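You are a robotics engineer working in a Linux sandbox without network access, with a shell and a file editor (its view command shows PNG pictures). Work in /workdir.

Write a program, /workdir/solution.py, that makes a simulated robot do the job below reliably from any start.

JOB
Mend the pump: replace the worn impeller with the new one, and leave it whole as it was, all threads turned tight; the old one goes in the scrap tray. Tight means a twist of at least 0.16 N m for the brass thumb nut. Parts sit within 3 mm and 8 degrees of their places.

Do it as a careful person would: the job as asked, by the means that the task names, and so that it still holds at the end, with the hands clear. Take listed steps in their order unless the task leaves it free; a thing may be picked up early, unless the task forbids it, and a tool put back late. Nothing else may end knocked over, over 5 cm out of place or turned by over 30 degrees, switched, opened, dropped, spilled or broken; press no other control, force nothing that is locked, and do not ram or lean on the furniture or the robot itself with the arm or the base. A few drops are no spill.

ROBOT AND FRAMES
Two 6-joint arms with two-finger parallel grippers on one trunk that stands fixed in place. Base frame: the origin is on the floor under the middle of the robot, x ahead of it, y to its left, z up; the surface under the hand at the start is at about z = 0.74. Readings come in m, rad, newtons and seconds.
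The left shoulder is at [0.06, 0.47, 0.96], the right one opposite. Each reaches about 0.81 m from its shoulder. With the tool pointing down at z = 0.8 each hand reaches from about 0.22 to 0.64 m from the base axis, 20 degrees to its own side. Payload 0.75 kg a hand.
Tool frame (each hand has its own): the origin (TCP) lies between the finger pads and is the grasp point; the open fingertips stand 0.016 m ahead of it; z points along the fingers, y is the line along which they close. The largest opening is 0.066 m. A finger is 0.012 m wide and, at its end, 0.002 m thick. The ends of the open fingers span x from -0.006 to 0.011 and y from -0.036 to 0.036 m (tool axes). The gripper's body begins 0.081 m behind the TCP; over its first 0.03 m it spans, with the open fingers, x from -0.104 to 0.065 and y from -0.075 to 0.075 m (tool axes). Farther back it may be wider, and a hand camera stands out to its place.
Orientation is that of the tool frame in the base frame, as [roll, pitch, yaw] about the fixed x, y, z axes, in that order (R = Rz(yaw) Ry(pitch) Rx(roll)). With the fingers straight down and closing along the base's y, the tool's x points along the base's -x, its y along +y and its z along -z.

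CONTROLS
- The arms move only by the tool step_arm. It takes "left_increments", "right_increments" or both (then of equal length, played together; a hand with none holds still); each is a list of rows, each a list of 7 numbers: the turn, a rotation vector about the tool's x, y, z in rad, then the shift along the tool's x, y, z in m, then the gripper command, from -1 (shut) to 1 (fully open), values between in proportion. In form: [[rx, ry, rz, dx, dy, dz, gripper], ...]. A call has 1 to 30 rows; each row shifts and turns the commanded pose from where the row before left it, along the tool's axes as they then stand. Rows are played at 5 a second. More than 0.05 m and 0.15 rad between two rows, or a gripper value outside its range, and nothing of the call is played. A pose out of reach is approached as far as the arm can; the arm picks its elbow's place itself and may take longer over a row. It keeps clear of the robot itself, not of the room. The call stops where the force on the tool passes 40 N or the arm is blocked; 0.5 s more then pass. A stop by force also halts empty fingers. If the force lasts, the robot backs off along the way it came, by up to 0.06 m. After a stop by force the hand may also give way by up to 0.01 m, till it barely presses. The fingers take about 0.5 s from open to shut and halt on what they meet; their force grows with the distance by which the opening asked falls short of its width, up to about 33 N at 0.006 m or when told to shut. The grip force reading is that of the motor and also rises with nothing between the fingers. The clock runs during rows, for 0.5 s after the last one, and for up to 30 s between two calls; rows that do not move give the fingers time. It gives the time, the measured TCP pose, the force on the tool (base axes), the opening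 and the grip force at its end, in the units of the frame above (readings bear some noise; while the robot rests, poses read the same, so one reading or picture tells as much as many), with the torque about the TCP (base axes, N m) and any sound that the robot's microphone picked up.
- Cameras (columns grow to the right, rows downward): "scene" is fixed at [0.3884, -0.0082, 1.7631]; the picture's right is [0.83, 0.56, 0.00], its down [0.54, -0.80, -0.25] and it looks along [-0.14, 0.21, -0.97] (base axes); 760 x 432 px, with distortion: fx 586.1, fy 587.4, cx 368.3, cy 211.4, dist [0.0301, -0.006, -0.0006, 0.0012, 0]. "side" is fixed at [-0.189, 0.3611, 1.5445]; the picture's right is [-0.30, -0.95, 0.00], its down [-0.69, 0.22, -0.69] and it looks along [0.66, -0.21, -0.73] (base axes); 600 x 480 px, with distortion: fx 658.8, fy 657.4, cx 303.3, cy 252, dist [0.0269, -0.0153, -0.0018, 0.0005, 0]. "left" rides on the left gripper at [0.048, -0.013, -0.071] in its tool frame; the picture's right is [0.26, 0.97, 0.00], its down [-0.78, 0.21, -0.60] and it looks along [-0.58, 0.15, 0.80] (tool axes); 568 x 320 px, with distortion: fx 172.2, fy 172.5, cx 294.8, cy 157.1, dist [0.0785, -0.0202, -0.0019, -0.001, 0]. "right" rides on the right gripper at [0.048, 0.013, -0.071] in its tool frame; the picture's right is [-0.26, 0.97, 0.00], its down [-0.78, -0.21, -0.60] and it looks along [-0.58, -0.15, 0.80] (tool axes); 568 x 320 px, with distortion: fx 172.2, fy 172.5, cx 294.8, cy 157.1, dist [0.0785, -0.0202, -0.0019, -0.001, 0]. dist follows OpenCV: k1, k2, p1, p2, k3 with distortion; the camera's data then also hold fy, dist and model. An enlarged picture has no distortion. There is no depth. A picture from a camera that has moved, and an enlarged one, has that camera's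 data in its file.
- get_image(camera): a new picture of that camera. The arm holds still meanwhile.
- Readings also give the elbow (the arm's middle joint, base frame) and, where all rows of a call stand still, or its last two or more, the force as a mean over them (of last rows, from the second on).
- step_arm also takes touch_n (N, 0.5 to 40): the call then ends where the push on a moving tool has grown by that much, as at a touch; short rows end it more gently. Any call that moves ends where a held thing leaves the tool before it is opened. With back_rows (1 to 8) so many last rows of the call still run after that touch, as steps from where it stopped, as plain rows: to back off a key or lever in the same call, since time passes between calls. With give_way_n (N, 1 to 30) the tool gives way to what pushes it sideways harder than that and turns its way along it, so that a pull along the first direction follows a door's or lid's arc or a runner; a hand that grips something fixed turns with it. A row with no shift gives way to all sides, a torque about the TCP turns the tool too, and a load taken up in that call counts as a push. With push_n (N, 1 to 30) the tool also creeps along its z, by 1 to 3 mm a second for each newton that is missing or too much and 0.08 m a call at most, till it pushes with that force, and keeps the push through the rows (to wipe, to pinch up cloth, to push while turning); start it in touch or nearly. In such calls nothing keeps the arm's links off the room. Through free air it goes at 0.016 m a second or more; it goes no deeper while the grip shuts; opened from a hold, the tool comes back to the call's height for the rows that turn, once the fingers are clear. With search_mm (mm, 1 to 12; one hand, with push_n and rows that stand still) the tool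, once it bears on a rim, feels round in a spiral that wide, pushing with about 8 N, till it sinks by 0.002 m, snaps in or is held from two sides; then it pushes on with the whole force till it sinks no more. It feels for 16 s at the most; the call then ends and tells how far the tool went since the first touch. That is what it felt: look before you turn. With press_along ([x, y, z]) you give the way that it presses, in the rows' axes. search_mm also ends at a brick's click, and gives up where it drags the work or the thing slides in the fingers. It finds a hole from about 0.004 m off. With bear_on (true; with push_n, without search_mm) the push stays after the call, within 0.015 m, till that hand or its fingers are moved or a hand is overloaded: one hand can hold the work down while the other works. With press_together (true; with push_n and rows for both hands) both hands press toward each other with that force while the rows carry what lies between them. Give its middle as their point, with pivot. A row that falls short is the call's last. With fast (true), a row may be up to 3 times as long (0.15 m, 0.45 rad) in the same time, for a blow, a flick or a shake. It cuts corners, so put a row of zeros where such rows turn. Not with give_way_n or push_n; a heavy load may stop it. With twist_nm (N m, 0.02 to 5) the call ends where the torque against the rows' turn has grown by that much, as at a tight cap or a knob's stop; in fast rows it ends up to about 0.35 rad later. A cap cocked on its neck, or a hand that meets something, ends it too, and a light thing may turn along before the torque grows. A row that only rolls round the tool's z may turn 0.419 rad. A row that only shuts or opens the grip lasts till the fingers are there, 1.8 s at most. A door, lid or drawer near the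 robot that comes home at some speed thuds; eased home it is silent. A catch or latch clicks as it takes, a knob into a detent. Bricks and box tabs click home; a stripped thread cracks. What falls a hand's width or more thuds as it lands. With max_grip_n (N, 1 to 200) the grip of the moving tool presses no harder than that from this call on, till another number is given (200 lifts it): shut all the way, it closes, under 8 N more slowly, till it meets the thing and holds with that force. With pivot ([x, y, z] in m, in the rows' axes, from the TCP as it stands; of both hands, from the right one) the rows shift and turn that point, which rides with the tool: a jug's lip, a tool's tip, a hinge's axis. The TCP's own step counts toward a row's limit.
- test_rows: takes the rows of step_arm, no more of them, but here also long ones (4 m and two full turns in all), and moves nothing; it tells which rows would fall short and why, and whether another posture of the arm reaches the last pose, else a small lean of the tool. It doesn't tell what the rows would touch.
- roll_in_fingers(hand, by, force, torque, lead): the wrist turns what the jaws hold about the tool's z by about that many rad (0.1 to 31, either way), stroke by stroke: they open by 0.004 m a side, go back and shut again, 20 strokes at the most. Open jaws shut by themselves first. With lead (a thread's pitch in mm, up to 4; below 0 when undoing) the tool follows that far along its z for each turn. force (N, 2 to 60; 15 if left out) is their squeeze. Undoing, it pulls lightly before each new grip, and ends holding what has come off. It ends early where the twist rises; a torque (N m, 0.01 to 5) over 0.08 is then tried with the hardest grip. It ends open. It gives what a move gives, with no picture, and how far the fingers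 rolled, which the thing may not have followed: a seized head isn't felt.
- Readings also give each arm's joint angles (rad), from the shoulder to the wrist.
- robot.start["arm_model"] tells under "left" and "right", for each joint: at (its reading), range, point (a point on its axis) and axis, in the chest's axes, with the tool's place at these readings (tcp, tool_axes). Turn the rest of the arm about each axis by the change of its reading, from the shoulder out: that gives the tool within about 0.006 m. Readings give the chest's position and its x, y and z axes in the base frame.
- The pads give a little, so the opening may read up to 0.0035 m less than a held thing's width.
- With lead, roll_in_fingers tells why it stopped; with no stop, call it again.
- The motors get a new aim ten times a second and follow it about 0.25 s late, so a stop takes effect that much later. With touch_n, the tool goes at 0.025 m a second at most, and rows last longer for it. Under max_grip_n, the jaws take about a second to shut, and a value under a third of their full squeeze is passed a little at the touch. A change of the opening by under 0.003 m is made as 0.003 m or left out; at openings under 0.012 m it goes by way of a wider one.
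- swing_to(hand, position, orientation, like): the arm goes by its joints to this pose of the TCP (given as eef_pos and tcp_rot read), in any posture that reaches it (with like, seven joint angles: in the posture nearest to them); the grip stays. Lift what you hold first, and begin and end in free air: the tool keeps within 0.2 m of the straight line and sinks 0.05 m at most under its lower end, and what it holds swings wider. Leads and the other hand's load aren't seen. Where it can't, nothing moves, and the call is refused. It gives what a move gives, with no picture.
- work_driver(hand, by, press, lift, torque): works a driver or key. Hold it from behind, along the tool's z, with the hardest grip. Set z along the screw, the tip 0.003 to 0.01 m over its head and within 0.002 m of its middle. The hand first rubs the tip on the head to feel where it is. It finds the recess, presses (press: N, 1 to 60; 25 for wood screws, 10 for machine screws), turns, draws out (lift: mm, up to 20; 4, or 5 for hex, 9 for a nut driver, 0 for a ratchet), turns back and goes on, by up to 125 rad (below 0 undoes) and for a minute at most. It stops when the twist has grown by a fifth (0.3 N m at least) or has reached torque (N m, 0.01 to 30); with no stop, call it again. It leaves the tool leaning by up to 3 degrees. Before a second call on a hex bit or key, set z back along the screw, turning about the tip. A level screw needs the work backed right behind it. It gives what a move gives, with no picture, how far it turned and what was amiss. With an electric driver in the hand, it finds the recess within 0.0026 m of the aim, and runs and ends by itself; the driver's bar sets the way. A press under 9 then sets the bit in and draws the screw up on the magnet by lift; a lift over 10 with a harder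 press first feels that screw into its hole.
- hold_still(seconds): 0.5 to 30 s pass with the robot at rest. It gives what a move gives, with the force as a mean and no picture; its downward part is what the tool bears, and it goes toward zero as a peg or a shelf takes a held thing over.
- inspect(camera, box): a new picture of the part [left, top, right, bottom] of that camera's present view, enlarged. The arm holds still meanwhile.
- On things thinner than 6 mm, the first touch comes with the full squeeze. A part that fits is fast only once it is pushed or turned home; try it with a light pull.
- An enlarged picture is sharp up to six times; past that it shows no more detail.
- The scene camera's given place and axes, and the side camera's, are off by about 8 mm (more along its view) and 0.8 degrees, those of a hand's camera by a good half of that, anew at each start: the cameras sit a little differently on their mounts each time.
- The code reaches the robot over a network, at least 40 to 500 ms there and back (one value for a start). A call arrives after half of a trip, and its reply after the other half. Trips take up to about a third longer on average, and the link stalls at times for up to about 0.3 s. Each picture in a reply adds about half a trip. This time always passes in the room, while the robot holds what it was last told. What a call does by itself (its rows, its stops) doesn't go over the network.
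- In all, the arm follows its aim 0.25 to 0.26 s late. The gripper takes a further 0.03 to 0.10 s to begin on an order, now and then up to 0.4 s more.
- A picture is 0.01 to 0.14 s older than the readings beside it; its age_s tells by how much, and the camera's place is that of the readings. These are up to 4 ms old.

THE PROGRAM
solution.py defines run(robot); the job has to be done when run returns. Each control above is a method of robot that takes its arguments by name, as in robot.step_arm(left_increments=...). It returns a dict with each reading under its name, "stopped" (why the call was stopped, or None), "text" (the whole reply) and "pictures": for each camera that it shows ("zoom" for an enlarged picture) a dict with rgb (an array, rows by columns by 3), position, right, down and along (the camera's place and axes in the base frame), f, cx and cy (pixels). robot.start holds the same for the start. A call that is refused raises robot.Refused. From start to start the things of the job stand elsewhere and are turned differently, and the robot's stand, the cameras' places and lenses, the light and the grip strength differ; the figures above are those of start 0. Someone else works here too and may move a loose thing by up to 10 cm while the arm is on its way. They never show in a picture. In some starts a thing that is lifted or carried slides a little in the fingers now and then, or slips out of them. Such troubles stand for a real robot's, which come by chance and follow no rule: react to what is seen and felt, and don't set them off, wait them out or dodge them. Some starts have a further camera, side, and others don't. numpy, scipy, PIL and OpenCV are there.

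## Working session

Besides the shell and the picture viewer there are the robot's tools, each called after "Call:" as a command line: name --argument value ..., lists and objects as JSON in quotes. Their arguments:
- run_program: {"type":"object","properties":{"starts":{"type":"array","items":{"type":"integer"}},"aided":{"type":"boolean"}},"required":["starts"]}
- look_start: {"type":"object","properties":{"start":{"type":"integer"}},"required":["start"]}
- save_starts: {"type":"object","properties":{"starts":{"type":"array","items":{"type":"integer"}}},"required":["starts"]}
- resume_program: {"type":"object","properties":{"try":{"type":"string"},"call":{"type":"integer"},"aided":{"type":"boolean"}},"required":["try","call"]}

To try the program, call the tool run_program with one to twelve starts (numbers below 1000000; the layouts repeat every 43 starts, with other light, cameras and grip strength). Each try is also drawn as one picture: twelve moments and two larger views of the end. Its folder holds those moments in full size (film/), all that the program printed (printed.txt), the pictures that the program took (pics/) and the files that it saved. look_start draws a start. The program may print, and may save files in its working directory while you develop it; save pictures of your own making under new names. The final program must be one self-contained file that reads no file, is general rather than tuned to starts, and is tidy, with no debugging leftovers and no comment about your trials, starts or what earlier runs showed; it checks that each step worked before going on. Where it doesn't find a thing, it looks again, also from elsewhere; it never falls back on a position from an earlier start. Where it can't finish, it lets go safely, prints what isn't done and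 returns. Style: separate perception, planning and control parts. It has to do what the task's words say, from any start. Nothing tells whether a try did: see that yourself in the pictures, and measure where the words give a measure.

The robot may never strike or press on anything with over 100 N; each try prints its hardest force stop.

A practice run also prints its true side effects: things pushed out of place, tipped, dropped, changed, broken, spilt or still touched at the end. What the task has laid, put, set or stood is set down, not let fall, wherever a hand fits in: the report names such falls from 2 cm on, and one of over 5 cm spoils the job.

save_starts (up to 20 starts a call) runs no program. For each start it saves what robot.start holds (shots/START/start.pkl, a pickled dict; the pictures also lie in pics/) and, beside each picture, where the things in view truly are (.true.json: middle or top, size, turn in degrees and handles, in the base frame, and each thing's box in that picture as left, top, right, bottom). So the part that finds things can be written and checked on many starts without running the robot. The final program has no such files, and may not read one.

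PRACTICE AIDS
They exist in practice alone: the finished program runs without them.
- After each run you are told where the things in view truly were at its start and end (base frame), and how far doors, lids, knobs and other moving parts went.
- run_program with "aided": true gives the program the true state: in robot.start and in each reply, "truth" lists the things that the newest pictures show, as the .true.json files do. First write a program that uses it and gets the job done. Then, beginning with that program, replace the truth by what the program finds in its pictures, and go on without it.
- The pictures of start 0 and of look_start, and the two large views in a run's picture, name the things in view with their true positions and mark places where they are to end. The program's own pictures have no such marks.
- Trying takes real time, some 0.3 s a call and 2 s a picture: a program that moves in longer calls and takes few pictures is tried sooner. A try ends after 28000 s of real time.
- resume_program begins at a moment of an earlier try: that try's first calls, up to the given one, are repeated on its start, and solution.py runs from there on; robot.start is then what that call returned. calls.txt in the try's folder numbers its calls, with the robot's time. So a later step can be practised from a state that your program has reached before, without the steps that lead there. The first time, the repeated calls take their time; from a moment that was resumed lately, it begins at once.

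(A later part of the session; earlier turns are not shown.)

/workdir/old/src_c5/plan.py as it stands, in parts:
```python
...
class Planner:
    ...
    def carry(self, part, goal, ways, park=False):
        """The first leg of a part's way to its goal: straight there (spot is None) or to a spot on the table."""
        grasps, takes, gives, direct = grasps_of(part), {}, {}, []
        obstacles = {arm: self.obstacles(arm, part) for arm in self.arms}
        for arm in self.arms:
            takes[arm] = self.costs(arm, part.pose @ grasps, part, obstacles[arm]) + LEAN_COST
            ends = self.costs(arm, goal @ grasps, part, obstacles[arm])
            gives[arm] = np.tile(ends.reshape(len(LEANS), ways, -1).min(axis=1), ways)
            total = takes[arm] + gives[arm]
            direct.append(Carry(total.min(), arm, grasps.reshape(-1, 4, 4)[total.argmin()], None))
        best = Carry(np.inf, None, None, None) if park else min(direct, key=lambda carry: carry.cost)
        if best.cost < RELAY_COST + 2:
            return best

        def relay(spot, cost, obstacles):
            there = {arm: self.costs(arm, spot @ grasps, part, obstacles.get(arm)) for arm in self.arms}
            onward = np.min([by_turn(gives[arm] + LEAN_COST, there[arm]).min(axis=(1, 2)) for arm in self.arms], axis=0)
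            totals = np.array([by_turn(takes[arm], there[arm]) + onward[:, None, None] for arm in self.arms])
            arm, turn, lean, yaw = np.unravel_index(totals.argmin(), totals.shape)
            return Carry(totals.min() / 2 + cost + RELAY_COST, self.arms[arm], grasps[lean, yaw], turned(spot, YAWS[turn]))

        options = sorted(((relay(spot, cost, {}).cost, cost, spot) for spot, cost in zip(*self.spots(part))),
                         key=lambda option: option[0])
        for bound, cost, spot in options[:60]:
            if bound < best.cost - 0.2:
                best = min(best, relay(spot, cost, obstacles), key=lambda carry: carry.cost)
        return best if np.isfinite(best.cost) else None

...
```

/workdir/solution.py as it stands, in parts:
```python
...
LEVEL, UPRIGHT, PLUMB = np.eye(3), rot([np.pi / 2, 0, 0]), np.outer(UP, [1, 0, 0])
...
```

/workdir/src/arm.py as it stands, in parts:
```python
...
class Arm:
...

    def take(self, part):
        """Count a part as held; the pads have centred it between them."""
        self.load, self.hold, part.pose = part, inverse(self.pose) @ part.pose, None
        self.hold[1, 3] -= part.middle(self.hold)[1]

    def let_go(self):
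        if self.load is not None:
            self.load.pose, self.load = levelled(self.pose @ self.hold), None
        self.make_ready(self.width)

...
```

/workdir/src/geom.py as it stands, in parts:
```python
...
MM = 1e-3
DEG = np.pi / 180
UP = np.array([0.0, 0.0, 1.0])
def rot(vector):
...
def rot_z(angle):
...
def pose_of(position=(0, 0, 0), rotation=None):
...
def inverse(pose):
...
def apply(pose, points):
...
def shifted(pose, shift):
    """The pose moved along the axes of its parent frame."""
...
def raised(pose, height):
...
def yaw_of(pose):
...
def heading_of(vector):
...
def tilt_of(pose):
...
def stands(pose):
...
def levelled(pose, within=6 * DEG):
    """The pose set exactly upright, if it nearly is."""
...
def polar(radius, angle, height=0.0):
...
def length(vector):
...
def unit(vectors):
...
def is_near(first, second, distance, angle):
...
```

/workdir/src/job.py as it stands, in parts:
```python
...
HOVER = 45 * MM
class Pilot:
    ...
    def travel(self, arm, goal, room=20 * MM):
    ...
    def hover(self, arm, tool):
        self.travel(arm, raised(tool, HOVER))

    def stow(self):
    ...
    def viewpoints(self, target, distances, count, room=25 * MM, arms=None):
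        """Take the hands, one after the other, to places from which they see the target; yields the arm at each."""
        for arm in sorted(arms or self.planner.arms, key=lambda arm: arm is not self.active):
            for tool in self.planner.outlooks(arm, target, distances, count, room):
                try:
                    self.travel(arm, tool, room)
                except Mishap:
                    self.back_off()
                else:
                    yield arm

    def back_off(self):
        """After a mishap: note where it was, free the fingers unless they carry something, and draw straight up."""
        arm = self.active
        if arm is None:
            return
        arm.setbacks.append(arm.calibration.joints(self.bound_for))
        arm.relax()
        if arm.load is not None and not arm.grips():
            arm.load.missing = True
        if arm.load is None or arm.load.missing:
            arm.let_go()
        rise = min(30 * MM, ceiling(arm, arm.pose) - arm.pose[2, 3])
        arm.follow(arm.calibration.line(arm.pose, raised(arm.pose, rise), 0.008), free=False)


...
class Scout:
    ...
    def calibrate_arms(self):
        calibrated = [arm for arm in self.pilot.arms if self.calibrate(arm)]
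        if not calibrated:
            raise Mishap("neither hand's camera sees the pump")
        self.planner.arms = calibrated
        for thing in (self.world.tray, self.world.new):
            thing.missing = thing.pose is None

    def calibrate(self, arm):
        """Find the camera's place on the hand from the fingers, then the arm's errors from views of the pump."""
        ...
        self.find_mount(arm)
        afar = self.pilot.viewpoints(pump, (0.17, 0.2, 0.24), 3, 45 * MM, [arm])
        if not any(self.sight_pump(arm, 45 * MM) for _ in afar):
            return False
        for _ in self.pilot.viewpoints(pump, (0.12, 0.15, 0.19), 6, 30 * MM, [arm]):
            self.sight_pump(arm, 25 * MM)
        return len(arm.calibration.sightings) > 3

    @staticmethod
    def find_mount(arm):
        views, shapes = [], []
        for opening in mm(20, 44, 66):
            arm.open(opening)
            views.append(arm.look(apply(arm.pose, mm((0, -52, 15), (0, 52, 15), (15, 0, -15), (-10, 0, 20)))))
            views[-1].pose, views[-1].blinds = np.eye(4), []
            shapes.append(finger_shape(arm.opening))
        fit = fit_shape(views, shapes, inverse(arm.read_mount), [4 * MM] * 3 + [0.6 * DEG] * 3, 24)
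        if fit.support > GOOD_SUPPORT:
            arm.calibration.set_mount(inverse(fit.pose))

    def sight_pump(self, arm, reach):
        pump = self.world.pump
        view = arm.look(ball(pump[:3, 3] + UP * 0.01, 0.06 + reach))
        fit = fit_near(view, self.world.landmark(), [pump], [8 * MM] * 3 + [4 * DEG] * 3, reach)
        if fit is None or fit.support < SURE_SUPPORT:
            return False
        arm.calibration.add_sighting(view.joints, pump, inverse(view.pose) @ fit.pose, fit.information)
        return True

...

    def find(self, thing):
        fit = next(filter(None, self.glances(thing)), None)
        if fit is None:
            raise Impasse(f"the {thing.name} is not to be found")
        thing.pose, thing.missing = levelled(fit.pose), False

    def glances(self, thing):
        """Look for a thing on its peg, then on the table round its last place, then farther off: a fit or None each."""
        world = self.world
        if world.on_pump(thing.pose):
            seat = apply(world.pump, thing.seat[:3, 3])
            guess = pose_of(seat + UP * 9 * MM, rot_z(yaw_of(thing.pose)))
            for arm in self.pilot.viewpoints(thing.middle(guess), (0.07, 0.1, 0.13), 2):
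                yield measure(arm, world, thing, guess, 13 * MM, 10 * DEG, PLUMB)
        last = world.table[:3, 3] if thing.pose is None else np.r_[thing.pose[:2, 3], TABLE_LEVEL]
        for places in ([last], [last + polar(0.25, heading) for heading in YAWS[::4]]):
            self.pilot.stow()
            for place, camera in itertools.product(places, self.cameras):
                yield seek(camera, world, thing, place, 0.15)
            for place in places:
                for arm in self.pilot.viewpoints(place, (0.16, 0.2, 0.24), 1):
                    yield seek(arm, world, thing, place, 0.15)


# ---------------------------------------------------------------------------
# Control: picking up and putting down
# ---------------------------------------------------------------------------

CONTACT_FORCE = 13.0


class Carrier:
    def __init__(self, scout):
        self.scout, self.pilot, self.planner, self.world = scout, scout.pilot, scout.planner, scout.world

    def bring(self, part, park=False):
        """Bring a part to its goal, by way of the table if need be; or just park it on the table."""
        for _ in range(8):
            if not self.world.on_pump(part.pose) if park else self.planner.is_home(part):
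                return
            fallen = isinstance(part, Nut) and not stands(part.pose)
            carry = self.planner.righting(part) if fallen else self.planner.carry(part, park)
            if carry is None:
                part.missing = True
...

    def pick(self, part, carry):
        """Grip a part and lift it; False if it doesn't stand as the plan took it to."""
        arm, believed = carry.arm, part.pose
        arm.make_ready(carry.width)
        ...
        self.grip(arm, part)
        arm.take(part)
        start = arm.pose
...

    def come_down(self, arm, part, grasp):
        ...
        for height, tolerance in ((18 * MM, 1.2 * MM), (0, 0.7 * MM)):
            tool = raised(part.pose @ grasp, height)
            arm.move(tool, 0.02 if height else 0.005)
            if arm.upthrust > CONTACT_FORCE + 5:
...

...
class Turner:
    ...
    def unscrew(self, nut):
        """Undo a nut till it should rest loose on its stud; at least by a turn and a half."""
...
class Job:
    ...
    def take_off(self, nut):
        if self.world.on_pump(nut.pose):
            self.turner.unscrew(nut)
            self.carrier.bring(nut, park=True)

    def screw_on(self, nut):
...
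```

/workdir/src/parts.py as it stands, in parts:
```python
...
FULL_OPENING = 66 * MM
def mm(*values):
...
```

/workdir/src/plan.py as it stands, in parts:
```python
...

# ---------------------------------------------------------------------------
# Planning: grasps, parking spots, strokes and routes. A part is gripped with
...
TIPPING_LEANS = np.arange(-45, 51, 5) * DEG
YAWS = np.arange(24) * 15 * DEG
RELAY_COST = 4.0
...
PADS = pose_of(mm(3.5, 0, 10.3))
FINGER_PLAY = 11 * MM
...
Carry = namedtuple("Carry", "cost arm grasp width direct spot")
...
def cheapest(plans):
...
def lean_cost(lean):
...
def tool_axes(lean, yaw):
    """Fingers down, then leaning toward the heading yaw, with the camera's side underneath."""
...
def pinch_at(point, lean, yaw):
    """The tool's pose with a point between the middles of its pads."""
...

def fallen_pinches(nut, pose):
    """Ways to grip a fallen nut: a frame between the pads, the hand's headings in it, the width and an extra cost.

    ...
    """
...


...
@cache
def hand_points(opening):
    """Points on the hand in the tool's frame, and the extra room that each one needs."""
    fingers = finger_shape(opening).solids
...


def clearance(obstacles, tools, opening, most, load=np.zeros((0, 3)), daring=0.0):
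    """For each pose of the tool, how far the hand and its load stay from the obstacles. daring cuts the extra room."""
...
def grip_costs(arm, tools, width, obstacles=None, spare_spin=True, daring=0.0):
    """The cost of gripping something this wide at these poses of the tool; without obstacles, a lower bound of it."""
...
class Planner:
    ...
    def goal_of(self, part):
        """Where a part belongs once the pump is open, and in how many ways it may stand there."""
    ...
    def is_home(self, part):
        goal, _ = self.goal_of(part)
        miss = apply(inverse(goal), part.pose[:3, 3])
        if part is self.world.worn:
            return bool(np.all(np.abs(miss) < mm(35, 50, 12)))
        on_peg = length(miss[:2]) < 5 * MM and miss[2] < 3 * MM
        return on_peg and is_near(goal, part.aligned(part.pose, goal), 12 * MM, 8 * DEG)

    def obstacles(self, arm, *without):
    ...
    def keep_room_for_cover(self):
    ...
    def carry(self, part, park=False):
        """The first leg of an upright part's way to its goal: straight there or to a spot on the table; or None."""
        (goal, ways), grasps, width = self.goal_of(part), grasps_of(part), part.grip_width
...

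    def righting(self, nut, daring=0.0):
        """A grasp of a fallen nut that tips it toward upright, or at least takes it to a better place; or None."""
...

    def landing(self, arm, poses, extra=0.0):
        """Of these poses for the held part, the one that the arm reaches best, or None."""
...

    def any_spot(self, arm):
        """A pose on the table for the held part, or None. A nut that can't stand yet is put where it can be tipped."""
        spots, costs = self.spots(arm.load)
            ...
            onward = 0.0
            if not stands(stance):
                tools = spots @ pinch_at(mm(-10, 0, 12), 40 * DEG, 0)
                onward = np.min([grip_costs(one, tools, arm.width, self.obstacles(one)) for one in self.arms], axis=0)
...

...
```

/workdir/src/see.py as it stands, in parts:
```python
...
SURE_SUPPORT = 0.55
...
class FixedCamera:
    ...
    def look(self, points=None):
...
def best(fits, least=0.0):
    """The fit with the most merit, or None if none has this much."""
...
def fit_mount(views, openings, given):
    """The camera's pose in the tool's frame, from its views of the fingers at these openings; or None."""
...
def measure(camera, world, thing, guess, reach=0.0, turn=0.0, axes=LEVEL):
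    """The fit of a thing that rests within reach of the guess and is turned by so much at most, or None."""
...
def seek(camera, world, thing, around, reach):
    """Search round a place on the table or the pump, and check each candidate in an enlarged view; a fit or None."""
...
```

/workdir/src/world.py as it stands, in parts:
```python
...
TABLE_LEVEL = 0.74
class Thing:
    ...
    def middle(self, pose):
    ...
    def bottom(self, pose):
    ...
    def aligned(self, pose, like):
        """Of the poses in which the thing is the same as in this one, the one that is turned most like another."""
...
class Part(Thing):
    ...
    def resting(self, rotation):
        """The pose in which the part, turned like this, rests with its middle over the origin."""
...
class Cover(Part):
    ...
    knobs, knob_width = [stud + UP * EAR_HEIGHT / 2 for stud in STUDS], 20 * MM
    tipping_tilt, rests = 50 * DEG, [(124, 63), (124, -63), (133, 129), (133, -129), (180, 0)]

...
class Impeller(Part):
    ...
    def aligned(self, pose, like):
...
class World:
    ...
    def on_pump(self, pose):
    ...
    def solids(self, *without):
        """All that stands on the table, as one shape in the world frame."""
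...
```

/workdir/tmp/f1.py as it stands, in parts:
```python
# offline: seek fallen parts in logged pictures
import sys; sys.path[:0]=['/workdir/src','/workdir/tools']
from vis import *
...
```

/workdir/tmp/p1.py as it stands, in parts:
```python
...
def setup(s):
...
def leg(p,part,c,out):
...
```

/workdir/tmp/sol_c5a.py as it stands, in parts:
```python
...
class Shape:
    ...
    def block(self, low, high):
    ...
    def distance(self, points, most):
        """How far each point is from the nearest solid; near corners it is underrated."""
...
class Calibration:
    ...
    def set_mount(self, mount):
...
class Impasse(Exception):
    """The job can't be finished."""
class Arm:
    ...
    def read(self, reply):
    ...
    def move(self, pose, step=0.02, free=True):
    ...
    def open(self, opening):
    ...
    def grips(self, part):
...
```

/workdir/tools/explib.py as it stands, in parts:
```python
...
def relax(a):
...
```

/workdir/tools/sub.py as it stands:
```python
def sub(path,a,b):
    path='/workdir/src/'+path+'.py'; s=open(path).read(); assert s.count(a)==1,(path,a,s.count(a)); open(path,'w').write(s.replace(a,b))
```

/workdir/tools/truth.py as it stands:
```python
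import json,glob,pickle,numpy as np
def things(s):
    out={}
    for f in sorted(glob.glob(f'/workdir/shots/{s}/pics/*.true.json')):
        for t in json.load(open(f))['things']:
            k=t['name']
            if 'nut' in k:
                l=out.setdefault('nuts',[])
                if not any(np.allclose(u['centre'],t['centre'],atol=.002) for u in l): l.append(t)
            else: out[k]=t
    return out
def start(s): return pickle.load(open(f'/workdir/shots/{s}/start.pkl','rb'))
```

```bash
cd /workdir && cat > tmp/ed.py <<'EOF'
import sys; sys.path.insert(0,'/workdir/tools')
from sub import sub
sub('world','[(124, 63), (124, -63), (133, 129), (133, -129), (180, 0)]','[(125, side) for side in range(10, 360, 20)] + [(180, 0)]')
s=open('src/plan.py').read()
a=s.index('def fallen_pinches'); b=s.index('@cache\ndef hand_points')
s=s[:a]+'''def backed_off(tool, height):
    """The tool's pose moved upward between the planes of its pads."""
    return shifted(tool, height * unit(UP - tool[2, 1] * tool[:3, 1]))


def fallen_pinches(part, pose):
    """Ways to grip a fallen part: a frame between the pads, the hand's headings in it, the width and an extra cost.

    It is taken across a knob. A nut that lies in a tight place is also taken from a little aside, or by its ends.
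    """
    foot, knobs, width = -pose[:3, 2], apply(pose, part.knobs), part.knob_width
    knobs[:, 2] = np.maximum(knobs[:, 2], part.bottom(pose) + 10 * MM)
    along = YAWS if foot[2] > 0.95 else heading_of(foot) + np.array([0, np.pi])
    pinches = [(pose_of(knob), along, width, (knobs[:, 2].max() - knob[2]) / (5 * MM)) for knob in knobs]
    if isinstance(part, Nut) and abs(foot[2]) < 0.4:
        pinches += [(pose_of(knobs[0] + UP * 3 * MM, rot(foot * side * 15 * DEG)), along, width, 9.0) for side in (-1, 1)]
        pinches.append((pose_of(part.middle(pose)), along + np.pi / 2, part.height, 2.0))
    return pinches


def stances(part, hold):
    """Ways to put down a part that is held like this, best first: each has a cost and the part's pose over the spot.

    If it is held too far askew to be stood up, it is left to tip upright, or else laid down; its foot is toward x.
    """
    askew = np.pi - tilt_of(hold)
    options = [(lean_cost(askew) + RELAY_COST * (askew > 45 * DEG), np.eye(4))] if askew < 53 * DEG else []
    for lean in TIPPING_LEANS:
        rotation = tool_axes(lean, 0) @ hold[:3, :3]
        tilt, stance = tilt_of(rotation), part.resting(rot_z(-heading_of(-rotation[:, 2])) @ rotation)
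        unrest = min(abs(tilt - rest * DEG) for rest, _ in part.rests)
        if tilt < part.tipping_tilt - 10 * DEG:
            options.append((RELAY_COST + lean_cost(lean) + (tilt / (20 * DEG)) ** 2, stance))
        elif unrest < 20 * DEG:
            options.append((4 * RELAY_COST + lean_cost(lean) + unrest / (4 * DEG) + 3 * (tilt > 150 * DEG), stance))
    return sorted(options, key=lambda option: option[0])


'''+s[b:]
a=s.index('    def righting'); b=s.index('    def landing')
s=s[:a]+'''    def righting(self, part, daring=0.0):
        """A grasp of a fallen part that tips it toward upright, or at least takes it to a better place; or None."""
        pose, plans = raised(part.pose, max(TABLE_LEVEL - part.bottom(part.pose), 0)), []
        for arm in self.arms:
            obstacles = self.obstacles(arm, part)
            for frame, yaws, width, extra in fallen_pinches(part, pose):
                tools = frame @ np.array([[pinch_at((0, 0, 0), lean, yaw) for yaw in yaws] for lean in TIPPING_LEANS])
                costs = grip_costs(arm, tools, width, obstacles, daring=daring) + lean_cost(TIPPING_LEANS[:, None])
                for tool, cost in zip(tools[np.isfinite(costs)], costs[np.isfinite(costs)]):
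                    if part.lets_in(inverse(tool) @ pose, width):
                        plans += [Carry(cost + extra + onward, arm, inverse(pose) @ tool, width, False, None)
                                  for onward, _ in stances(part, inverse(tool) @ pose)[:1]]
        return cheapest(plans) or (None if daring else self.righting(part, 6 * MM))

'''+s[b:]
s=s.replace('''                    if part.lets_in(inverse(tool) @ pose, width):
                        plans += [Carry(cost + extra + onward, arm, inverse(pose) @ tool, width, False, None)
                                  for onward, _ in stances(part, inverse(tool) @ pose)[:1]]
''','''                    grasp = inverse(pose) @ tool
                    if clearance(part.shape, grasp[None], width + 6 * MM, 2 * MM, daring=6 * MM)[0] > 0:
                        plans += [Carry(cost + extra + onward, arm, grasp, width, False, None)
                                  for onward, _ in stances(part, inverse(grasp))[:1]]
''')
open('src/plan.py','w').write(s)
sub('plan','''        goal, _ = self.goal_of(part)
        miss = apply(inverse(goal), part.pose[:3, 3])
        if part is self.world.worn:
            return bool(np.all(np.abs(miss) < mm(35, 50, 12)))
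        on_peg = length(miss[:2]) < 5 * MM and miss[2] < 3 * MM
        return on_peg and is_near(goal, part.aligned(part.pose, goal), 12 * MM, 8 * DEG)
''','''        goal, _ = self.goal_of(part)
        miss = apply(inverse(goal), part.pose[:3, 3])
        if part is self.world.worn:
            return bool(np.all(np.abs(miss) < mm(35, 50, 12))) and not part.dropped
        seated = self.world.on_peg(part) and miss[2] < 3 * MM
        return seated and is_near(goal, part.aligned(part.pose, goal), 12 * MM, 8 * DEG)
''')
sub('plan','''or None. A nut that can't stand yet is put where it can be tipped."""''','''or None. One that can't stand yet goes where it can be tipped."""''')
sub('plan','''            if not stands(stance):
''','''            if tilt_of(stance) > arm.load.tipping_tilt:
''')
sub('plan',"of an upright part's way","of a part's way")
# ---- arm
sub('arm','''        self.hold[1, 3] -= part.middle(self.hold)[1]
''','''        self.hold[1, 3] -= apply(self.hold, pinched)[1]
''')
sub('arm','''    def take(self, part):
        """Count a part as held; the pads have centred it between them."""
''','''    def take(self, part, pinched):
        """Count a part as held; the pads have centred this point of it between them."""
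''')
sub('arm','levelled(self.pose @ self.hold), None','levelled(self.pose @ self.hold, 15 * DEG), None')
# ---- job
sub('job','''        if arm.load is not None and not arm.grips():
            arm.load.missing = True
''','''        if arm.load is not None and not arm.grips():
            arm.load.missing = arm.load.dropped = True
''')
sub('job','arm.take(part)','arm.take(part, apply(carry.grasp, PADS[:3, 3]))')
sub('job','''            fallen = isinstance(part, Nut) and not stands(part.pose)
            carry = self.planner.righting(part) if fallen else self.planner.carry(part, park)
''','''            carry = self.planner.carry(part, park) if tilt_of(part.pose) < part.tipping_tilt else None
            carry = carry or self.planner.righting(part)
''')
sub('job','''            tool = raised(part.pose @ grasp, height)
''','''            tool = backed_off(part.pose @ grasp, height)
''')
sub('job','''        arm.relax()
        arm.let_go()
        arm.move(raised(arm.pose, 35 * MM), 0.008)
''','''        arm.relax()
        arm.let_go()
        part.dropped = False
        arm.move(backed_off(arm.pose, 35 * MM), 0.008)
''')
sub('job','''        if self.world.on_pump(nut.pose):
            self.turner.unscrew(nut)
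            self.carrier.bring(nut, park=True)
''','''        if self.world.on_peg(nut):
            self.turner.unscrew(nut)
        self.carrier.bring(nut, park=True)
''')
sub('job','''        calibrated = [arm for arm in self.pilot.arms if self.calibrate(arm)]
''','''        calibrated = [arm for arm in self.pilot.arms if any(self.calibrate(arm) for _ in range(2))]
''')
s=open('src/job.py').read()
a=s.index('    @staticmethod\n    def find_mount'); b=s.index('    def sight_pump')
s=s[:a]+'''    @staticmethod
    def find_mount(arm):
        views, openings = [], []
        for opening in mm(20, 44, 66):
            arm.open(opening)
            views.append(arm.look(apply(arm.pose, mm((0, -52, 15), (0, 52, 15), (15, 0, -15), (-10, 0, 20)))))
            openings.append(arm.opening)
        mount = fit_mount(views, openings, arm.read_mount)
        if mount is not None:
            arm.calibration.set_mount(mount)

'''+s[b:]
a=s.index('    def find(self, thing)'); b=s.index('# ------',a)
s=s[:a]+'''    def find(self, thing):
        for fit in filter(None, self.glances(thing)):
            fit = self.second_look(thing, levelled(fit.pose)) if isinstance(thing, Part) else fit
            if fit:
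                thing.pose, thing.missing = levelled(fit.pose), False
                return
        raise Impasse(f"the {thing.name} is not to be found")

    def glances(self, thing):
        """Look for a thing on its peg, then round its last place, on the pump, and farther off: a fit or None each."""
        world, pump = self.world, self.world.pump[:3, 3]
        last = np.r_[(world.table if thing.pose is None else thing.pose)[:2, 3], TABLE_LEVEL]
        near, far = [(last, 0.15)], [(last + polar(0.25, heading), 0.15) for heading in YAWS[::4]]
        if isinstance(thing, Part) and length(last[:2] - pump[:2]) < 0.2:
            near.append((pump, 0.07))
        if world.on_pump(thing.pose):
            guess = pose_of(apply(world.pump, thing.seat[:3, 3]) + UP * 9 * MM, rot_z(yaw_of(thing.pose)))
            for arm in self.pilot.viewpoints(thing.middle(guess), (0.07, 0.1, 0.13), 1):
                yield best([measure(arm, world, thing, guess, 13 * MM, 10 * DEG, PLUMB)], SURE_SUPPORT)
        for places, views in ((near, 2), (far, 1)):
            for (place, reach), camera in itertools.product(places, self.cameras):
                self.pilot.stow()
                yield seek(camera, world, thing, place, reach)
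            for place, reach in places:
                for arm in self.pilot.viewpoints(place, (0.16, 0.2, 0.24), views):
                    yield seek(arm, world, thing, place, reach)

    def second_look(self, part, pose):
        """The fit of a part that seemed to be at this pose, from near by; None if it was a likeness by chance."""
        thing_was, part.pose = part.pose, pose
        fits = (measure(arm, self.world, part, pose, 15 * MM, np.pi, SPACE)
                for arm in self.pilot.viewpoints(part.middle(pose), (0.1, 0.13, 0.17), 2))
        fit = next((fit for fit in fits if fit and fit.merit > SURE_SUPPORT), None)
        part.pose = thing_was
        return fit


'''+s[b:]
s=s.replace('thing_was','believed')
s=s.replace('''        self.travel(arm, raised(tool, HOVER))''','''        self.travel(arm, backed_off(tool, HOVER))''')
s=s.replace('''[8 * MM] * 3 + [4 * DEG] * 3, reach)''','''[8 * MM] * 3 + [4 * DEG] * 3, reach, SPACE)''')
s=s.replace('''                try:
                    self.travel(arm, tool, room)
''','''                try:
                    arm.open(FULL_OPENING)
                    self.travel(arm, tool, room)
''')
open('src/job.py','w').write(s)
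EOF
python tmp/ed.py; cat tmp/p2.py
```

```text
from p1 import *
rng=np.random.default_rng(int(sys.argv[1]))
for s in map(int,sys.argv[2:]):
    w,p=strip(s,[]); homes=[n.pose for n in w.nuts]
    for trial in range(7):
        k=trial%3; n=w.nuts[k]; out=[]; t0=time.time()
        Rm=rot_z(rng.uniform(0,6.3))@rot([0,np.pi if rng.random()<.3 else 78*DEG,0]); d=polar(1,rng.uniform(0,6.3)); obs=w.solids(n); obs.block((-0.3,-.65,0),(.175,.65,.83)); hit=False
        for r in np.arange(0,rng.uniform(.04,.14),.002):
            q=shifted(n.resting(Rm),homes[k][:3,3]+d*r)
            if obs.distance(apply(q,n.corners),.01).min()<.0003: hit=True; break
            n.pose=q
        out.append('t%.0f %s %s'%(tilt_of(n.pose)/DEG,(n.middle(n.pose)[:2]*100).round(),'AGAINST' if hit else ''))
        for i in range(5):
            if stands(n.pose): break
            c=p.righting(n)
            if c is None: out.append('NONE'); break
            out.append('%s w%.0f lean%.0f c%.1f'%(c.arm.side[0],c.width*1e3,180-tilt_of(n.pose@c.grasp)/DEG,c.cost))
            if not leg(p,n,c,out): break
            out.append('-> t%.0f'%(tilt_of(n.pose)/DEG))
            if 70*DEG<tilt_of(n.pose)<120*DEG: n.pose=shifted(n.resting(rot_z(heading_of(n.pose[:3,2]))@rot([0,78*DEG,0])),[*n.middle(n.pose)[:2],.74])
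        print(s,' '.join(x for x in out if x!='any'),'%.0fs'%(time.time()-t0),flush=True); n.pose=homes[k]
```

```bash
cd /workdir && cat > tmp/ed.py <<'EOF'
import sys; sys.path.insert(0,'/workdir/tools')
from sub import sub
sub('plan','''        tilt, stance = tilt_of(rotation), part.resting(rot_z(-heading_of(-rotation[:, 2])) @ rotation)
        unrest = min(abs(tilt - rest * DEG) for rest, _ in part.rests)
        if tilt < part.tipping_tilt - 10 * DEG:
            options.append((RELAY_COST + lean_cost(lean) + (tilt / (20 * DEG)) ** 2, stance))
        elif unrest < 20 * DEG:
            options.append((4 * RELAY_COST + lean_cost(lean) + unrest / (4 * DEG) + 3 * (tilt > 150 * DEG), stance))
''','''        tilt, stance = tilt_of(rotation) / DEG, part.resting(rot_z(-heading_of(-rotation[:, 2])) @ rotation)
        costs = [(rest / 23) ** 2 + abs(tilt - rest) / 4 for rest, _ in part.rests if abs(tilt - rest) < 20]
        if tilt < part.tipping_tilt / DEG - 10:
            costs = [RELAY_COST + (tilt / 20) ** 2]
        if costs:
            options.append((lean_cost(lean) + min(costs), stance))
''')
sub('plan','YAWS if foot[2] > 0.95','YAWS if abs(foot[2]) > 0.95')
sub('plan','stances(arm.load, arm.hold)[:4]','stances(arm.load, arm.hold)')
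sub('plan','''        miss = apply(inverse(goal), part.pose[:3, 3])
        if part is self.world.worn:
            return bool(np.all(np.abs(miss) < mm(35, 50, 12))) and not part.dropped
        seated = self.world.on_peg(part) and miss[2] < 3 * MM
''','''        if part is self.world.worn:
            return not part.dropped and np.all(np.abs(part.middle(inverse(goal) @ part.pose)) < mm(45, 60, 30))
        seated = self.world.on_peg(part) and part.pose[2, 3] < goal[2, 3] + 3 * MM
''')
sub('world','[(136, 0), (90, 0), (180, 0)]','[(136, 0), (180, 0)]')
sub('world','''                   for ring in range(1, 5) for heading in np.linspace(0, 2 * np.pi, 6 * ring, endpoint=False)]''',
'''                   for ring in range(1, 7) for heading in np.linspace(0, 2 * np.pi, 6 * ring, endpoint=False)]''')
sub('job','''                    arm.open(FULL_OPENING)
                    self.travel(arm, tool, room)
''','''                    self.travel(arm, tool, room)
''')
sub('job','''                else:
                    yield arm
''','''                    continue
                if arm.load is None and arm.asked_opening < FULL_OPENING:
                    arm.open(FULL_OPENING)
                yield arm
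''')
sub('job','''            if carry is None:
                part.missing = True
''','''            if carry is None:
                part.missing, part.dropped = True, False
''')
sub('job','ATTEMPTS = 7','ATTEMPTS = 9')
EOF
python tmp/ed.py; cat tmp/p1.py | head -50
```

```text
import sys,time; sys.path[:0]=['/workdir/src','/workdir/tools']
import pickle
from job import *
from truth import things,start
np.set_printoptions(suppress=True,precision=3,linewidth=200)
D=pickle.load(open('/workdir/tmp/stowed.pkl','rb'))
class R: pass
def setup(s):
    st=start(s); t=things(s); r=R(); r.start=st; arms=[Arm(r,x) for x in ('left','right')]
    for a in arms: a.joints=a.chain.inverse(stowed(a))
    w=World(); w.place_pump(t['worn impeller']['centre'][:2],(t['worn impeller']['yaw']+90)*DEG)
    P=lambda k,o=90:pose_of([*t[k]['centre'][:2],.74],rot_z((t[k]['yaw']+o)*DEG))
    w.tray.pose=P('scrap tray'); w.new.pose=P('new impeller')
    if 'spa pump leaflet' in t: w.leaflet.pose=P('spa pump leaflet')
    if s in D:
        v=D[s][0]; v.blinds=[]; w.cells,w.room=map_table(v,w.table[:3,3])
    else:
        g=np.arange(-27,28)*.016; w.cells=w.table[:3,3]+np.stack(np.meshgrid(g,g,[0]),-1).reshape(-1,3); w.room=w.cells[:,0]-.21
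    return w,Planner(w,arms)
def go(p,arm,goal,out):
    for a in p.arms:
        if a is not arm and not is_near(a.pose,stowed(a),.01,.1): 
            if (p.route(a,stowed(a),.02) or p.route(a,stowed(a),.01)) is None: out.append('NOSTOW')
            a.joints=a.chain.inverse(stowed(a))
    path=p.route(arm,goal,.02) or p.route(arm,goal,.01)
    if path is None: out.append('NOROUTE')
    elif arm.chain.room(np.array(path)).min()<.03: out.append('LIMIT%.2f'%arm.chain.room(np.array(path)).min())
    arm.joints=arm.calibration.joints(goal)
def leg(p,part,c,out):
    a=c.arm; a.width=c.width; a.opening=a.asked_opening=c.width+.011; go(p,a,raised(part.pose@c.grasp,HOVER),out)
    a.joints=a.calibration.joints(part.pose@c.grasp); a.take(part); a.joints=a.calibration.joints(raised(a.pose,.035)); a.opening=c.width; a.asked_opening=0
    if c.direct:
        g,ways=p.goal_of(part); pose=p.landing(a,[turned(g,t) for t in YAWS[::24//ways]])
    else: pose=None if c.spot is None else p.landing(a,[c.spot])
    if pose is None: pose=p.any_spot(a); out.append('any')
    if pose is None: out.append('NOSPOT'); a.load=None; return False
    go(p,a,raised(pose,.04)@inverse(a.hold),out); part.pose=pose; a.load=None; a.opening=a.asked_opening=c.width+.011; return True
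def lean(c): return round(np.degrees(np.arctan2(c.grasp[2,0]*-1,-c.grasp[2,2])))
def bring(p,part,out,park=False):
    for i in range(4):
        if not p.world.on_pump(part.pose) if park else p.is_home(part): return
        c=p.carry(part,park)
        if c is None: out.append(part.name[:4]+' NONE'); return
        out.append('%s:%s%d %.1f%s'%(part.name[:2],c.arm.side[0],lean(c),c.cost,'' if c.spot is None else '@%d,%d'%tuple(c.spot[:2,3]*100)))
        leg(p,part,c,out)
def strip(s,out):
    w,p=setup(s); p.keep_room_for_cover()
    for n in w.nuts:
        k=p.stroke(n); out.append('S%s%d/%d %.1f'%(k.arm.side[0],round(k.lean/DEG),round((k.high-k.low)/DEG),k.cost) if k else 'S NONE'); n.pose=raised(n.pose,.006); bring(p,n,out,True)
    bring(p,w.cover,out,True); bring(p,w.worn,out); bring(p,w.new,out); bring(p,w.cover,out); return w,p
```

```bash
cd /workdir && sed -i 's/a.take(part);/a.take(part,apply(c.grasp,PADS[:3,3]));/' tmp/p1.py && cat > tmp/p4.py <<'EOF'
from p1 import *
rng=np.random.default_rng(int(sys.argv[1]))
for s in map(int,sys.argv[2:]):
    w,p=setup(s); p.keep_room_for_cover(); o=[]
    for n in w.nuts: n.pose=raised(n.pose,.006); bring(p,n,o,True)
    for trial in range(6):
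        n=[w.cover,w.cover,w.cover,w.new,w.new,w.nuts[0]][trial]; home=n.pose; out=[]; t0=time.time()
        rest=n.rests[-1] if rng.random()<.15 else (125,rng.choice([60,-60,130,-130])) if n is w.cover else n.rests[0]
        obs=w.solids(n); obs.block((-0.3,-.65,0),(.175,.65,.83))
        while True:
            h=rng.uniform(0,6.3); q=shifted(n.resting(rot_z(h+rng.normal()*.6)@rot([0,rest[0]*DEG,0])@rot_z(-rest[1]*DEG)),w.table[:3,3]+polar(rng.uniform(.07,.17),h))
            if obs.distance(apply(q,n.corners)+UP*.005,.01).min()>.0003: break
        n.pose=q
        out.append('%s t%.0f %s r%.0f'%(n.name[:3],tilt_of(n.pose)/DEG,(n.middle(n.pose)[:2]*100).round(),length((n.middle(q)-w.table[:3,3])[:2])*1e3))
        for i in range(5):
            if tilt_of(n.pose)<n.tipping_tilt: break
            c=p.righting(n)
            if c is None: out.append('NONE'); break
            out.append('%s w%.0f lean%.0f c%.1f'%(c.arm.side[0],c.width*1e3,180-tilt_of(n.pose@c.grasp)/DEG,c.cost))
            if not leg(p,n,c,out): break
            out.append('-> t%.0f'%(tilt_of(n.pose)/DEG))
        print(s,' '.join(x for x in out if x!='any'),'%.0fs'%(time.time()-t0),flush=True); n.pose=home
EOF
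cd tmp; (OMP_NUM_THREADS=1 python p4.py 1 1 4 5 > o1.txt 2>&1 &) ; OMP_NUM_THREADS=1 timeout 550 python p4.py 2 8 13 17; cat o1.txt
```

```text
8 cov t125 [43.  3.] r130 r w20 lean45 c13.6 -> t35 1s
8 cov t125 [28. 20.] r112 l w20 lean0 c29.5 -> t125 l w20 lean40 c13.6 -> t35 2s
8 cov t125 [29. 28.] r159 NONE 0s
8 new t136 [33. 26.] r117 l w55 lean10 c36.1 -> t136 l w55 lean50 c15.8 -> t46 3s
8 new t136 [45. 21.] r90 NONE 0s
8 far t90 [27. 22.] r129 l w22 lean16 c23.1 -> t80 l w22 lean35 c5.9 -> t0 3s
13 cov t125 [31. 20.] r131 NONE 0s
13 cov t125 [39.  4.] r122 r w20 lean45 c13.6 -> t30 1s
13 cov t125 [54. 23.] r140 l w20 lean45 c13.8 -> t30 2s
13 new t136 [52.  9.] r109 NONE 0s
13 new t136 [34.  9.] r111 r w55 lean45 c16.3 -> t136 l w55 lean45 c16.3 -> t136 l w55 lean50 c15.6 -> t46 7s
13 far t90 [55. 25.] r153 l w22 lean0 c13.4 -> t80 l w22 lean35 c5.9 -> t0 4s
17 cov t180 [25. -1.] r132 r w20 lean25 c32.0 -> t125 r w20 lean45 c13.5 -> t30 3s
17 cov t125 [34.  9.] r148 l w20 lean45 c13.5 -> t30 2s
17 cov t180 [33. 10.] r153 l w20 lean25 c32.0 -> t125 l w20 lean20 c45.7 -> t125 l w20 lean20 c45.7 -> t125 l w20 lean20 c45.7 -> t125 l w20 lean20 c45.7 -> t125 3s
17 new t180 [49. -1.] r115 l w55 lean40 c40.2 -> t135 l w55 lean50 c15.5 -> t45 2s
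17 new t136 [48. -2.] r107 NONE 0s
17 far t90 [47. -5.] r91 NONE 0s
1 cov t125 [28. 20.] r111 NONE 0s
1 cov t125 [50. 17.] r124 NONE 0s
1 cov t125 [38.  3.] r119 r w20 lean45 c13.6 -> t30 1s
1 new t136 [50. 12.] r124 NONE 0s
1 new t136 [42. 22.] r82 l w55 lean50 c16.2 -> t46 2s
1 far t90 [41. -1.] r162 r w22 lean15 c15.9 -> t80 l w22 lean35 c6.0 -> t0 5s
4 cov t180 [ 30. -10.] r129 r w20 lean30 c32.0 -> t165 l w20 lean20 c30.9 -> t125 l w20 lean45 c13.6 -> t30 7s
4 cov t125 [ 45. -10.] r121 NONE 0s
4 cov t125 [52.  1.] r142 NONE 0s
4 new t136 [35. 13.] r134 l w55 lean40 c15.9 -> t46 1s
4 new t136 [49. -2.] r118 NONE 0s
4 far t90 [31.  3.] r72 l w22 lean33 c24.6 -> t75 l w22 lean35 c5.1 -> t0 3s
5 cov t125 [57. -8.] r159 r w20 lean50 c21.0 -> t30 2s
5 cov t125 [33. 10.] r139 l w20 lean45 c13.8 -> t35 2s
5 cov t125 [35.  6.] r96 l w20 lean50 c14.0 -> t30 2s
5 new t136 [51.  7.] r108 NONE 0s
5 new t136 [ 34. -13.] r157 r w55 lean10 c35.4 -> t136 r w55 lean50 c16.0 -> t46 3s
5 far t90 [ 48. -11.] r124 r w22 lean10 c16.7 -> t80 r w22 lean40 c6.2 -> t0 4s
```

```bash
cd /workdir && cat > tmp/ed.py <<'EOF'
import sys; sys.path.insert(0,'/workdir/tools')
from sub import sub
s=open('src/plan.py').read()
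a=s.index('def fallen_pinches'); b=s.index('@cache\ndef hand_points')
s=s[:a]+'''def fallen_pinches(part, pose):
    """Ways to grip a fallen part, as sets of poses of the tool with a width: across a knob, or a nut by its ends."""
    heading, tilt = heading_of(pose[:3, 2]), tilt_of(pose)
    around = np.array([pinch_at((0, 0, 0), lean, yaw) for lean in np.arange(-180, 180, 5) * DEG for yaw in YAWS])
    around = pose_of(rotation=rot_z(heading) @ rot([0, tilt, 0])) @ around
    sets = [(knob, around, part.knob_width) for knob in apply(pose, part.knobs)]
    if isinstance(part, Nut) and np.sin(tilt) > 0.93:
        ends = [pinch_at((0, 0, 0), lean, heading + side * np.pi / 2) for lean in TIPPING_LEANS for side in (-1, 1)]
        sets.append((part.middle(pose), np.array(ends), part.height))
    for point, tools, width in sets:
        tools = pose_of(point) @ tools[tools[:, 2, 2] < -np.cos(56 * DEG)]
        lowest = point[2] - np.abs(tools[:, 2, 1]) * (width + FINGER_PLAY) / 2
        tools[:, 2, 3] += np.clip(part.bottom(pose) + 10 * MM - lowest, 0, 4 * MM)
        yield tools[clearance(part.shape, inverse(pose) @ tools, width + 6 * MM, 2 * MM, daring=6 * MM) > 0], width


def stances(part, hold, width):
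    """Ways to put down a part that is held like this, best first: each has a cost and the part's pose over the spot.

    If it is held too far askew to be stood up, it is left to tip upright, or else laid down; its foot is toward x.
    """
    askew = np.pi - tilt_of(hold)
    options = [(lean_cost(askew) + RELAY_COST * (askew > 45 * DEG), np.eye(4))] if askew < 53 * DEG else []
    for lean in TIPPING_LEANS:
        rotation = tool_axes(lean, 0) @ hold[:3, :3]
        tilt = tilt_of(rotation) / DEG
        costs = [(rest / 23) ** 2 + abs(tilt - rest) / 4 for rest, _ in part.rests if abs(tilt - rest) < 20]
        if tilt < part.tipping_tilt / DEG - 10:
            costs = [RELAY_COST + (tilt / 20) ** 2]
        if costs:
            options.append((lean_cost(lean) + min(costs), part.resting(rot_z(-heading_of(-rotation[:, 2])) @ rotation)))
    points, extra = hand_points(round(width + FINGER_PLAY, 3))
    return [(cost, stance) for cost, stance in sorted(options, key=lambda option: option[0])
            if np.min(apply(stance @ inverse(hold), points)[:, 2] - extra) > 1.5 * MM]


'''+s[b:]
a=s.index('    def righting'); b=s.index('    def landing')
s=s[:a]+'''    def righting(self, part, daring=0.0):
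        """A grasp of a fallen part that tips it toward upright, or at least takes it to a better place; or None."""
        pose, plans = raised(part.pose, max(TABLE_LEVEL - part.bottom(part.pose), 0)), []
        for (tools, width), arm in itertools.product(fallen_pinches(part, pose), self.arms):
            costs = grip_costs(arm, tools, width, self.obstacles(arm, part), daring=daring)
            costs += lean_cost(np.arccos(np.clip(-tools[:, 2, 2], -1, 1))) + (tools[:, 2, 1] / 0.12) ** 2
            for grasp, cost in zip(inverse(pose) @ tools[np.isfinite(costs)], costs[np.isfinite(costs)]):
                plans += [Carry(cost + onward, arm, grasp, width, False, None)
                          for onward, _ in stances(part, inverse(grasp), width)[:1]]
        return cheapest(plans) or (None if daring else self.righting(part, 6 * MM))

'''+s[b:]
s=s.replace('stances(arm.load, arm.hold)','stances(arm.load, arm.hold, arm.width)')
open('src/plan.py','w').write(s)
EOF
python tmp/ed.py; cd tmp; sed -i "s/out.append('%s w%.0f lean%.0f c%.1f'%(c.arm.side\[0\],c.width\*1e3,180-tilt_of(n.pose@c.grasp)\/DEG,c.cost))/out.append('%s w%.0f lean%.0f\/%.0f c%.1f'%(c.arm.side[0],c.width*1e3,180-tilt_of(n.pose@c.grasp)\/DEG,np.arcsin((n.pose@c.grasp)[2,1])\/DEG,c.cost))/" p4.py p2.py;  (OMP_NUM_THREADS=1 python p4.py 1 1 4 5 > o1.txt 2>&1 &) ; OMP_NUM_THREADS=1 timeout 550 python p4.py 2 8 13 17; sleep 20; cat o1.txt
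```

```text
8 cov t125 [43.  3.] r130 r w20 lean50/0 c13.5 -> t30 2s
8 cov t125 [28. 20.] r112 l w20 lean0/0 c29.5 -> t125 l w20 lean40/-0 c13.6 -> t35 3s
8 cov t125 [29. 28.] r159 l w20 lean24/24 c42.2 -> t125 l w20 lean45/0 c13.5 -> t30 3s
8 new t136 [33. 26.] r117 l w55 lean16/-10 c38.3 -> t135 l w55 lean40/0 c15.7 -> t45 3s
8 new t136 [45. 21.] r90 l w55 lean32/-20 c46.9 -> t135 l w55 lean40/-0 c15.7 -> t45 3s
8 far t90 [27. 22.] r129 l w22 lean16/15 c19.3 -> t80 l w22 lean35/-0 c5.9 -> t0 4s
13 cov t125 [31. 20.] r131 l w20 lean33/12 c35.9 -> t125 l w20 lean52/-12 c16.9 -> t30 3s
13 cov t125 [39.  4.] r122 r w20 lean50/-0 c13.5 -> t30 2s
13 cov t125 [54. 23.] r140 l w20 lean45/-0 c13.8 -> t30 2s
13 new t136 [52.  9.] r109 NONE 0s
13 new t136 [34.  9.] r111 l w55 lean43/-10 c20.2 -> t45 2s
13 far t90 [55. 25.] r153 l w22 lean0/0 c13.4 -> t80 l w22 lean35/-0 c5.9 -> t0 4s
17 cov t180 [25. -1.] r132 r w20 lean25/-0 c32.0 -> t125 r w20 lean50/-0 c13.5 -> t30 3s
17 cov t125 [34.  9.] r148 l w20 lean50/-0 c13.5 -> t30 2s
17 cov t180 [33. 10.] r153 l w20 lean25/0 c32.0 -> t125 l w20 lean42/-12 c17.1 -> t35 2s
17 new t180 [49. -1.] r115 l w55 lean40/-0 c40.1 -> t135 l w55 lean40/0 c15.6 -> t45 2s
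17 new t136 [48. -2.] r107 l w55 lean32/20 c51.4 -> t135 l w55 lean40/-0 c16.6 -> t45 2s
17 far t90 [47. -5.] r91 NONE 0s
1 cov t125 [28. 20.] r111 l w20 lean24/24 c42.2 -> t125 l w20 lean50/0 c13.5 -> t30 2s
1 cov t125 [50. 17.] r124 l w20 lean49/-24 c27.5 -> t35 1s
1 cov t125 [38.  3.] r119 r w20 lean50/0 c13.5 -> t30 1s
1 new t136 [50. 12.] r124 l w55 lean20/20 c51.3 -> t135 l w55 lean40/0 c15.7 -> t45 4s
1 new t136 [42. 22.] r82 l w55 lean41/0 c16.1 -> t45 1s
1 far t90 [41. -1.] r162 r w22 lean15/0 c15.9 -> t80 l w22 lean35/0 c6.0 -> t0 5s
4 cov t180 [ 30. -10.] r129 r w20 lean30/-0 c32.0 -> t165 l w20 lean21/-4 c31.3 -> t125 l w20 lean52/-12 c17.0 -> t30 7s
4 cov t125 [ 45. -10.] r121 r w20 lean41/24 c45.3 NOSPOT 1s
4 cov t125 [52.  1.] r142 r w20 lean27/12 c43.3 -> t110 l w20 lean45/-0 c11.4 -> t25 3s
4 new t136 [35. 13.] r134 l w55 lean41/0 c15.8 -> t45 1s
4 new t136 [49. -2.] r118 r w55 lean28/-20 c52.5 -> t135 r w55 lean40/0 c15.7 -> t45 3s
4 far t90 [31.  3.] r72 l w22 lean33/15 c20.7 -> t75 l w22 lean35/-0 c5.1 -> t0 4s
5 cov t125 [57. -8.] r159 r w20 lean52/12 c17.4 -> t30 1s
5 cov t125 [33. 10.] r139 l w20 lean45/0 c13.8 -> t35 2s
5 cov t125 [35.  6.] r96 l w20 lean50/0 c14.0 -> t30 2s
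5 new t136 [51.  7.] r108 l w55 lean24/10 c46.5 -> t135 l w55 lean40/0 c15.6 -> t45 3s
5 new t136 [ 34. -13.] r157 r w55 lean43/-10 c18.7 -> t45 2s
5 far t90 [ 48. -11.] r124 r w33 lean20/0 c16.0 -> t90 r w22 lean45/-0 c8.0 -> t0 3s
```

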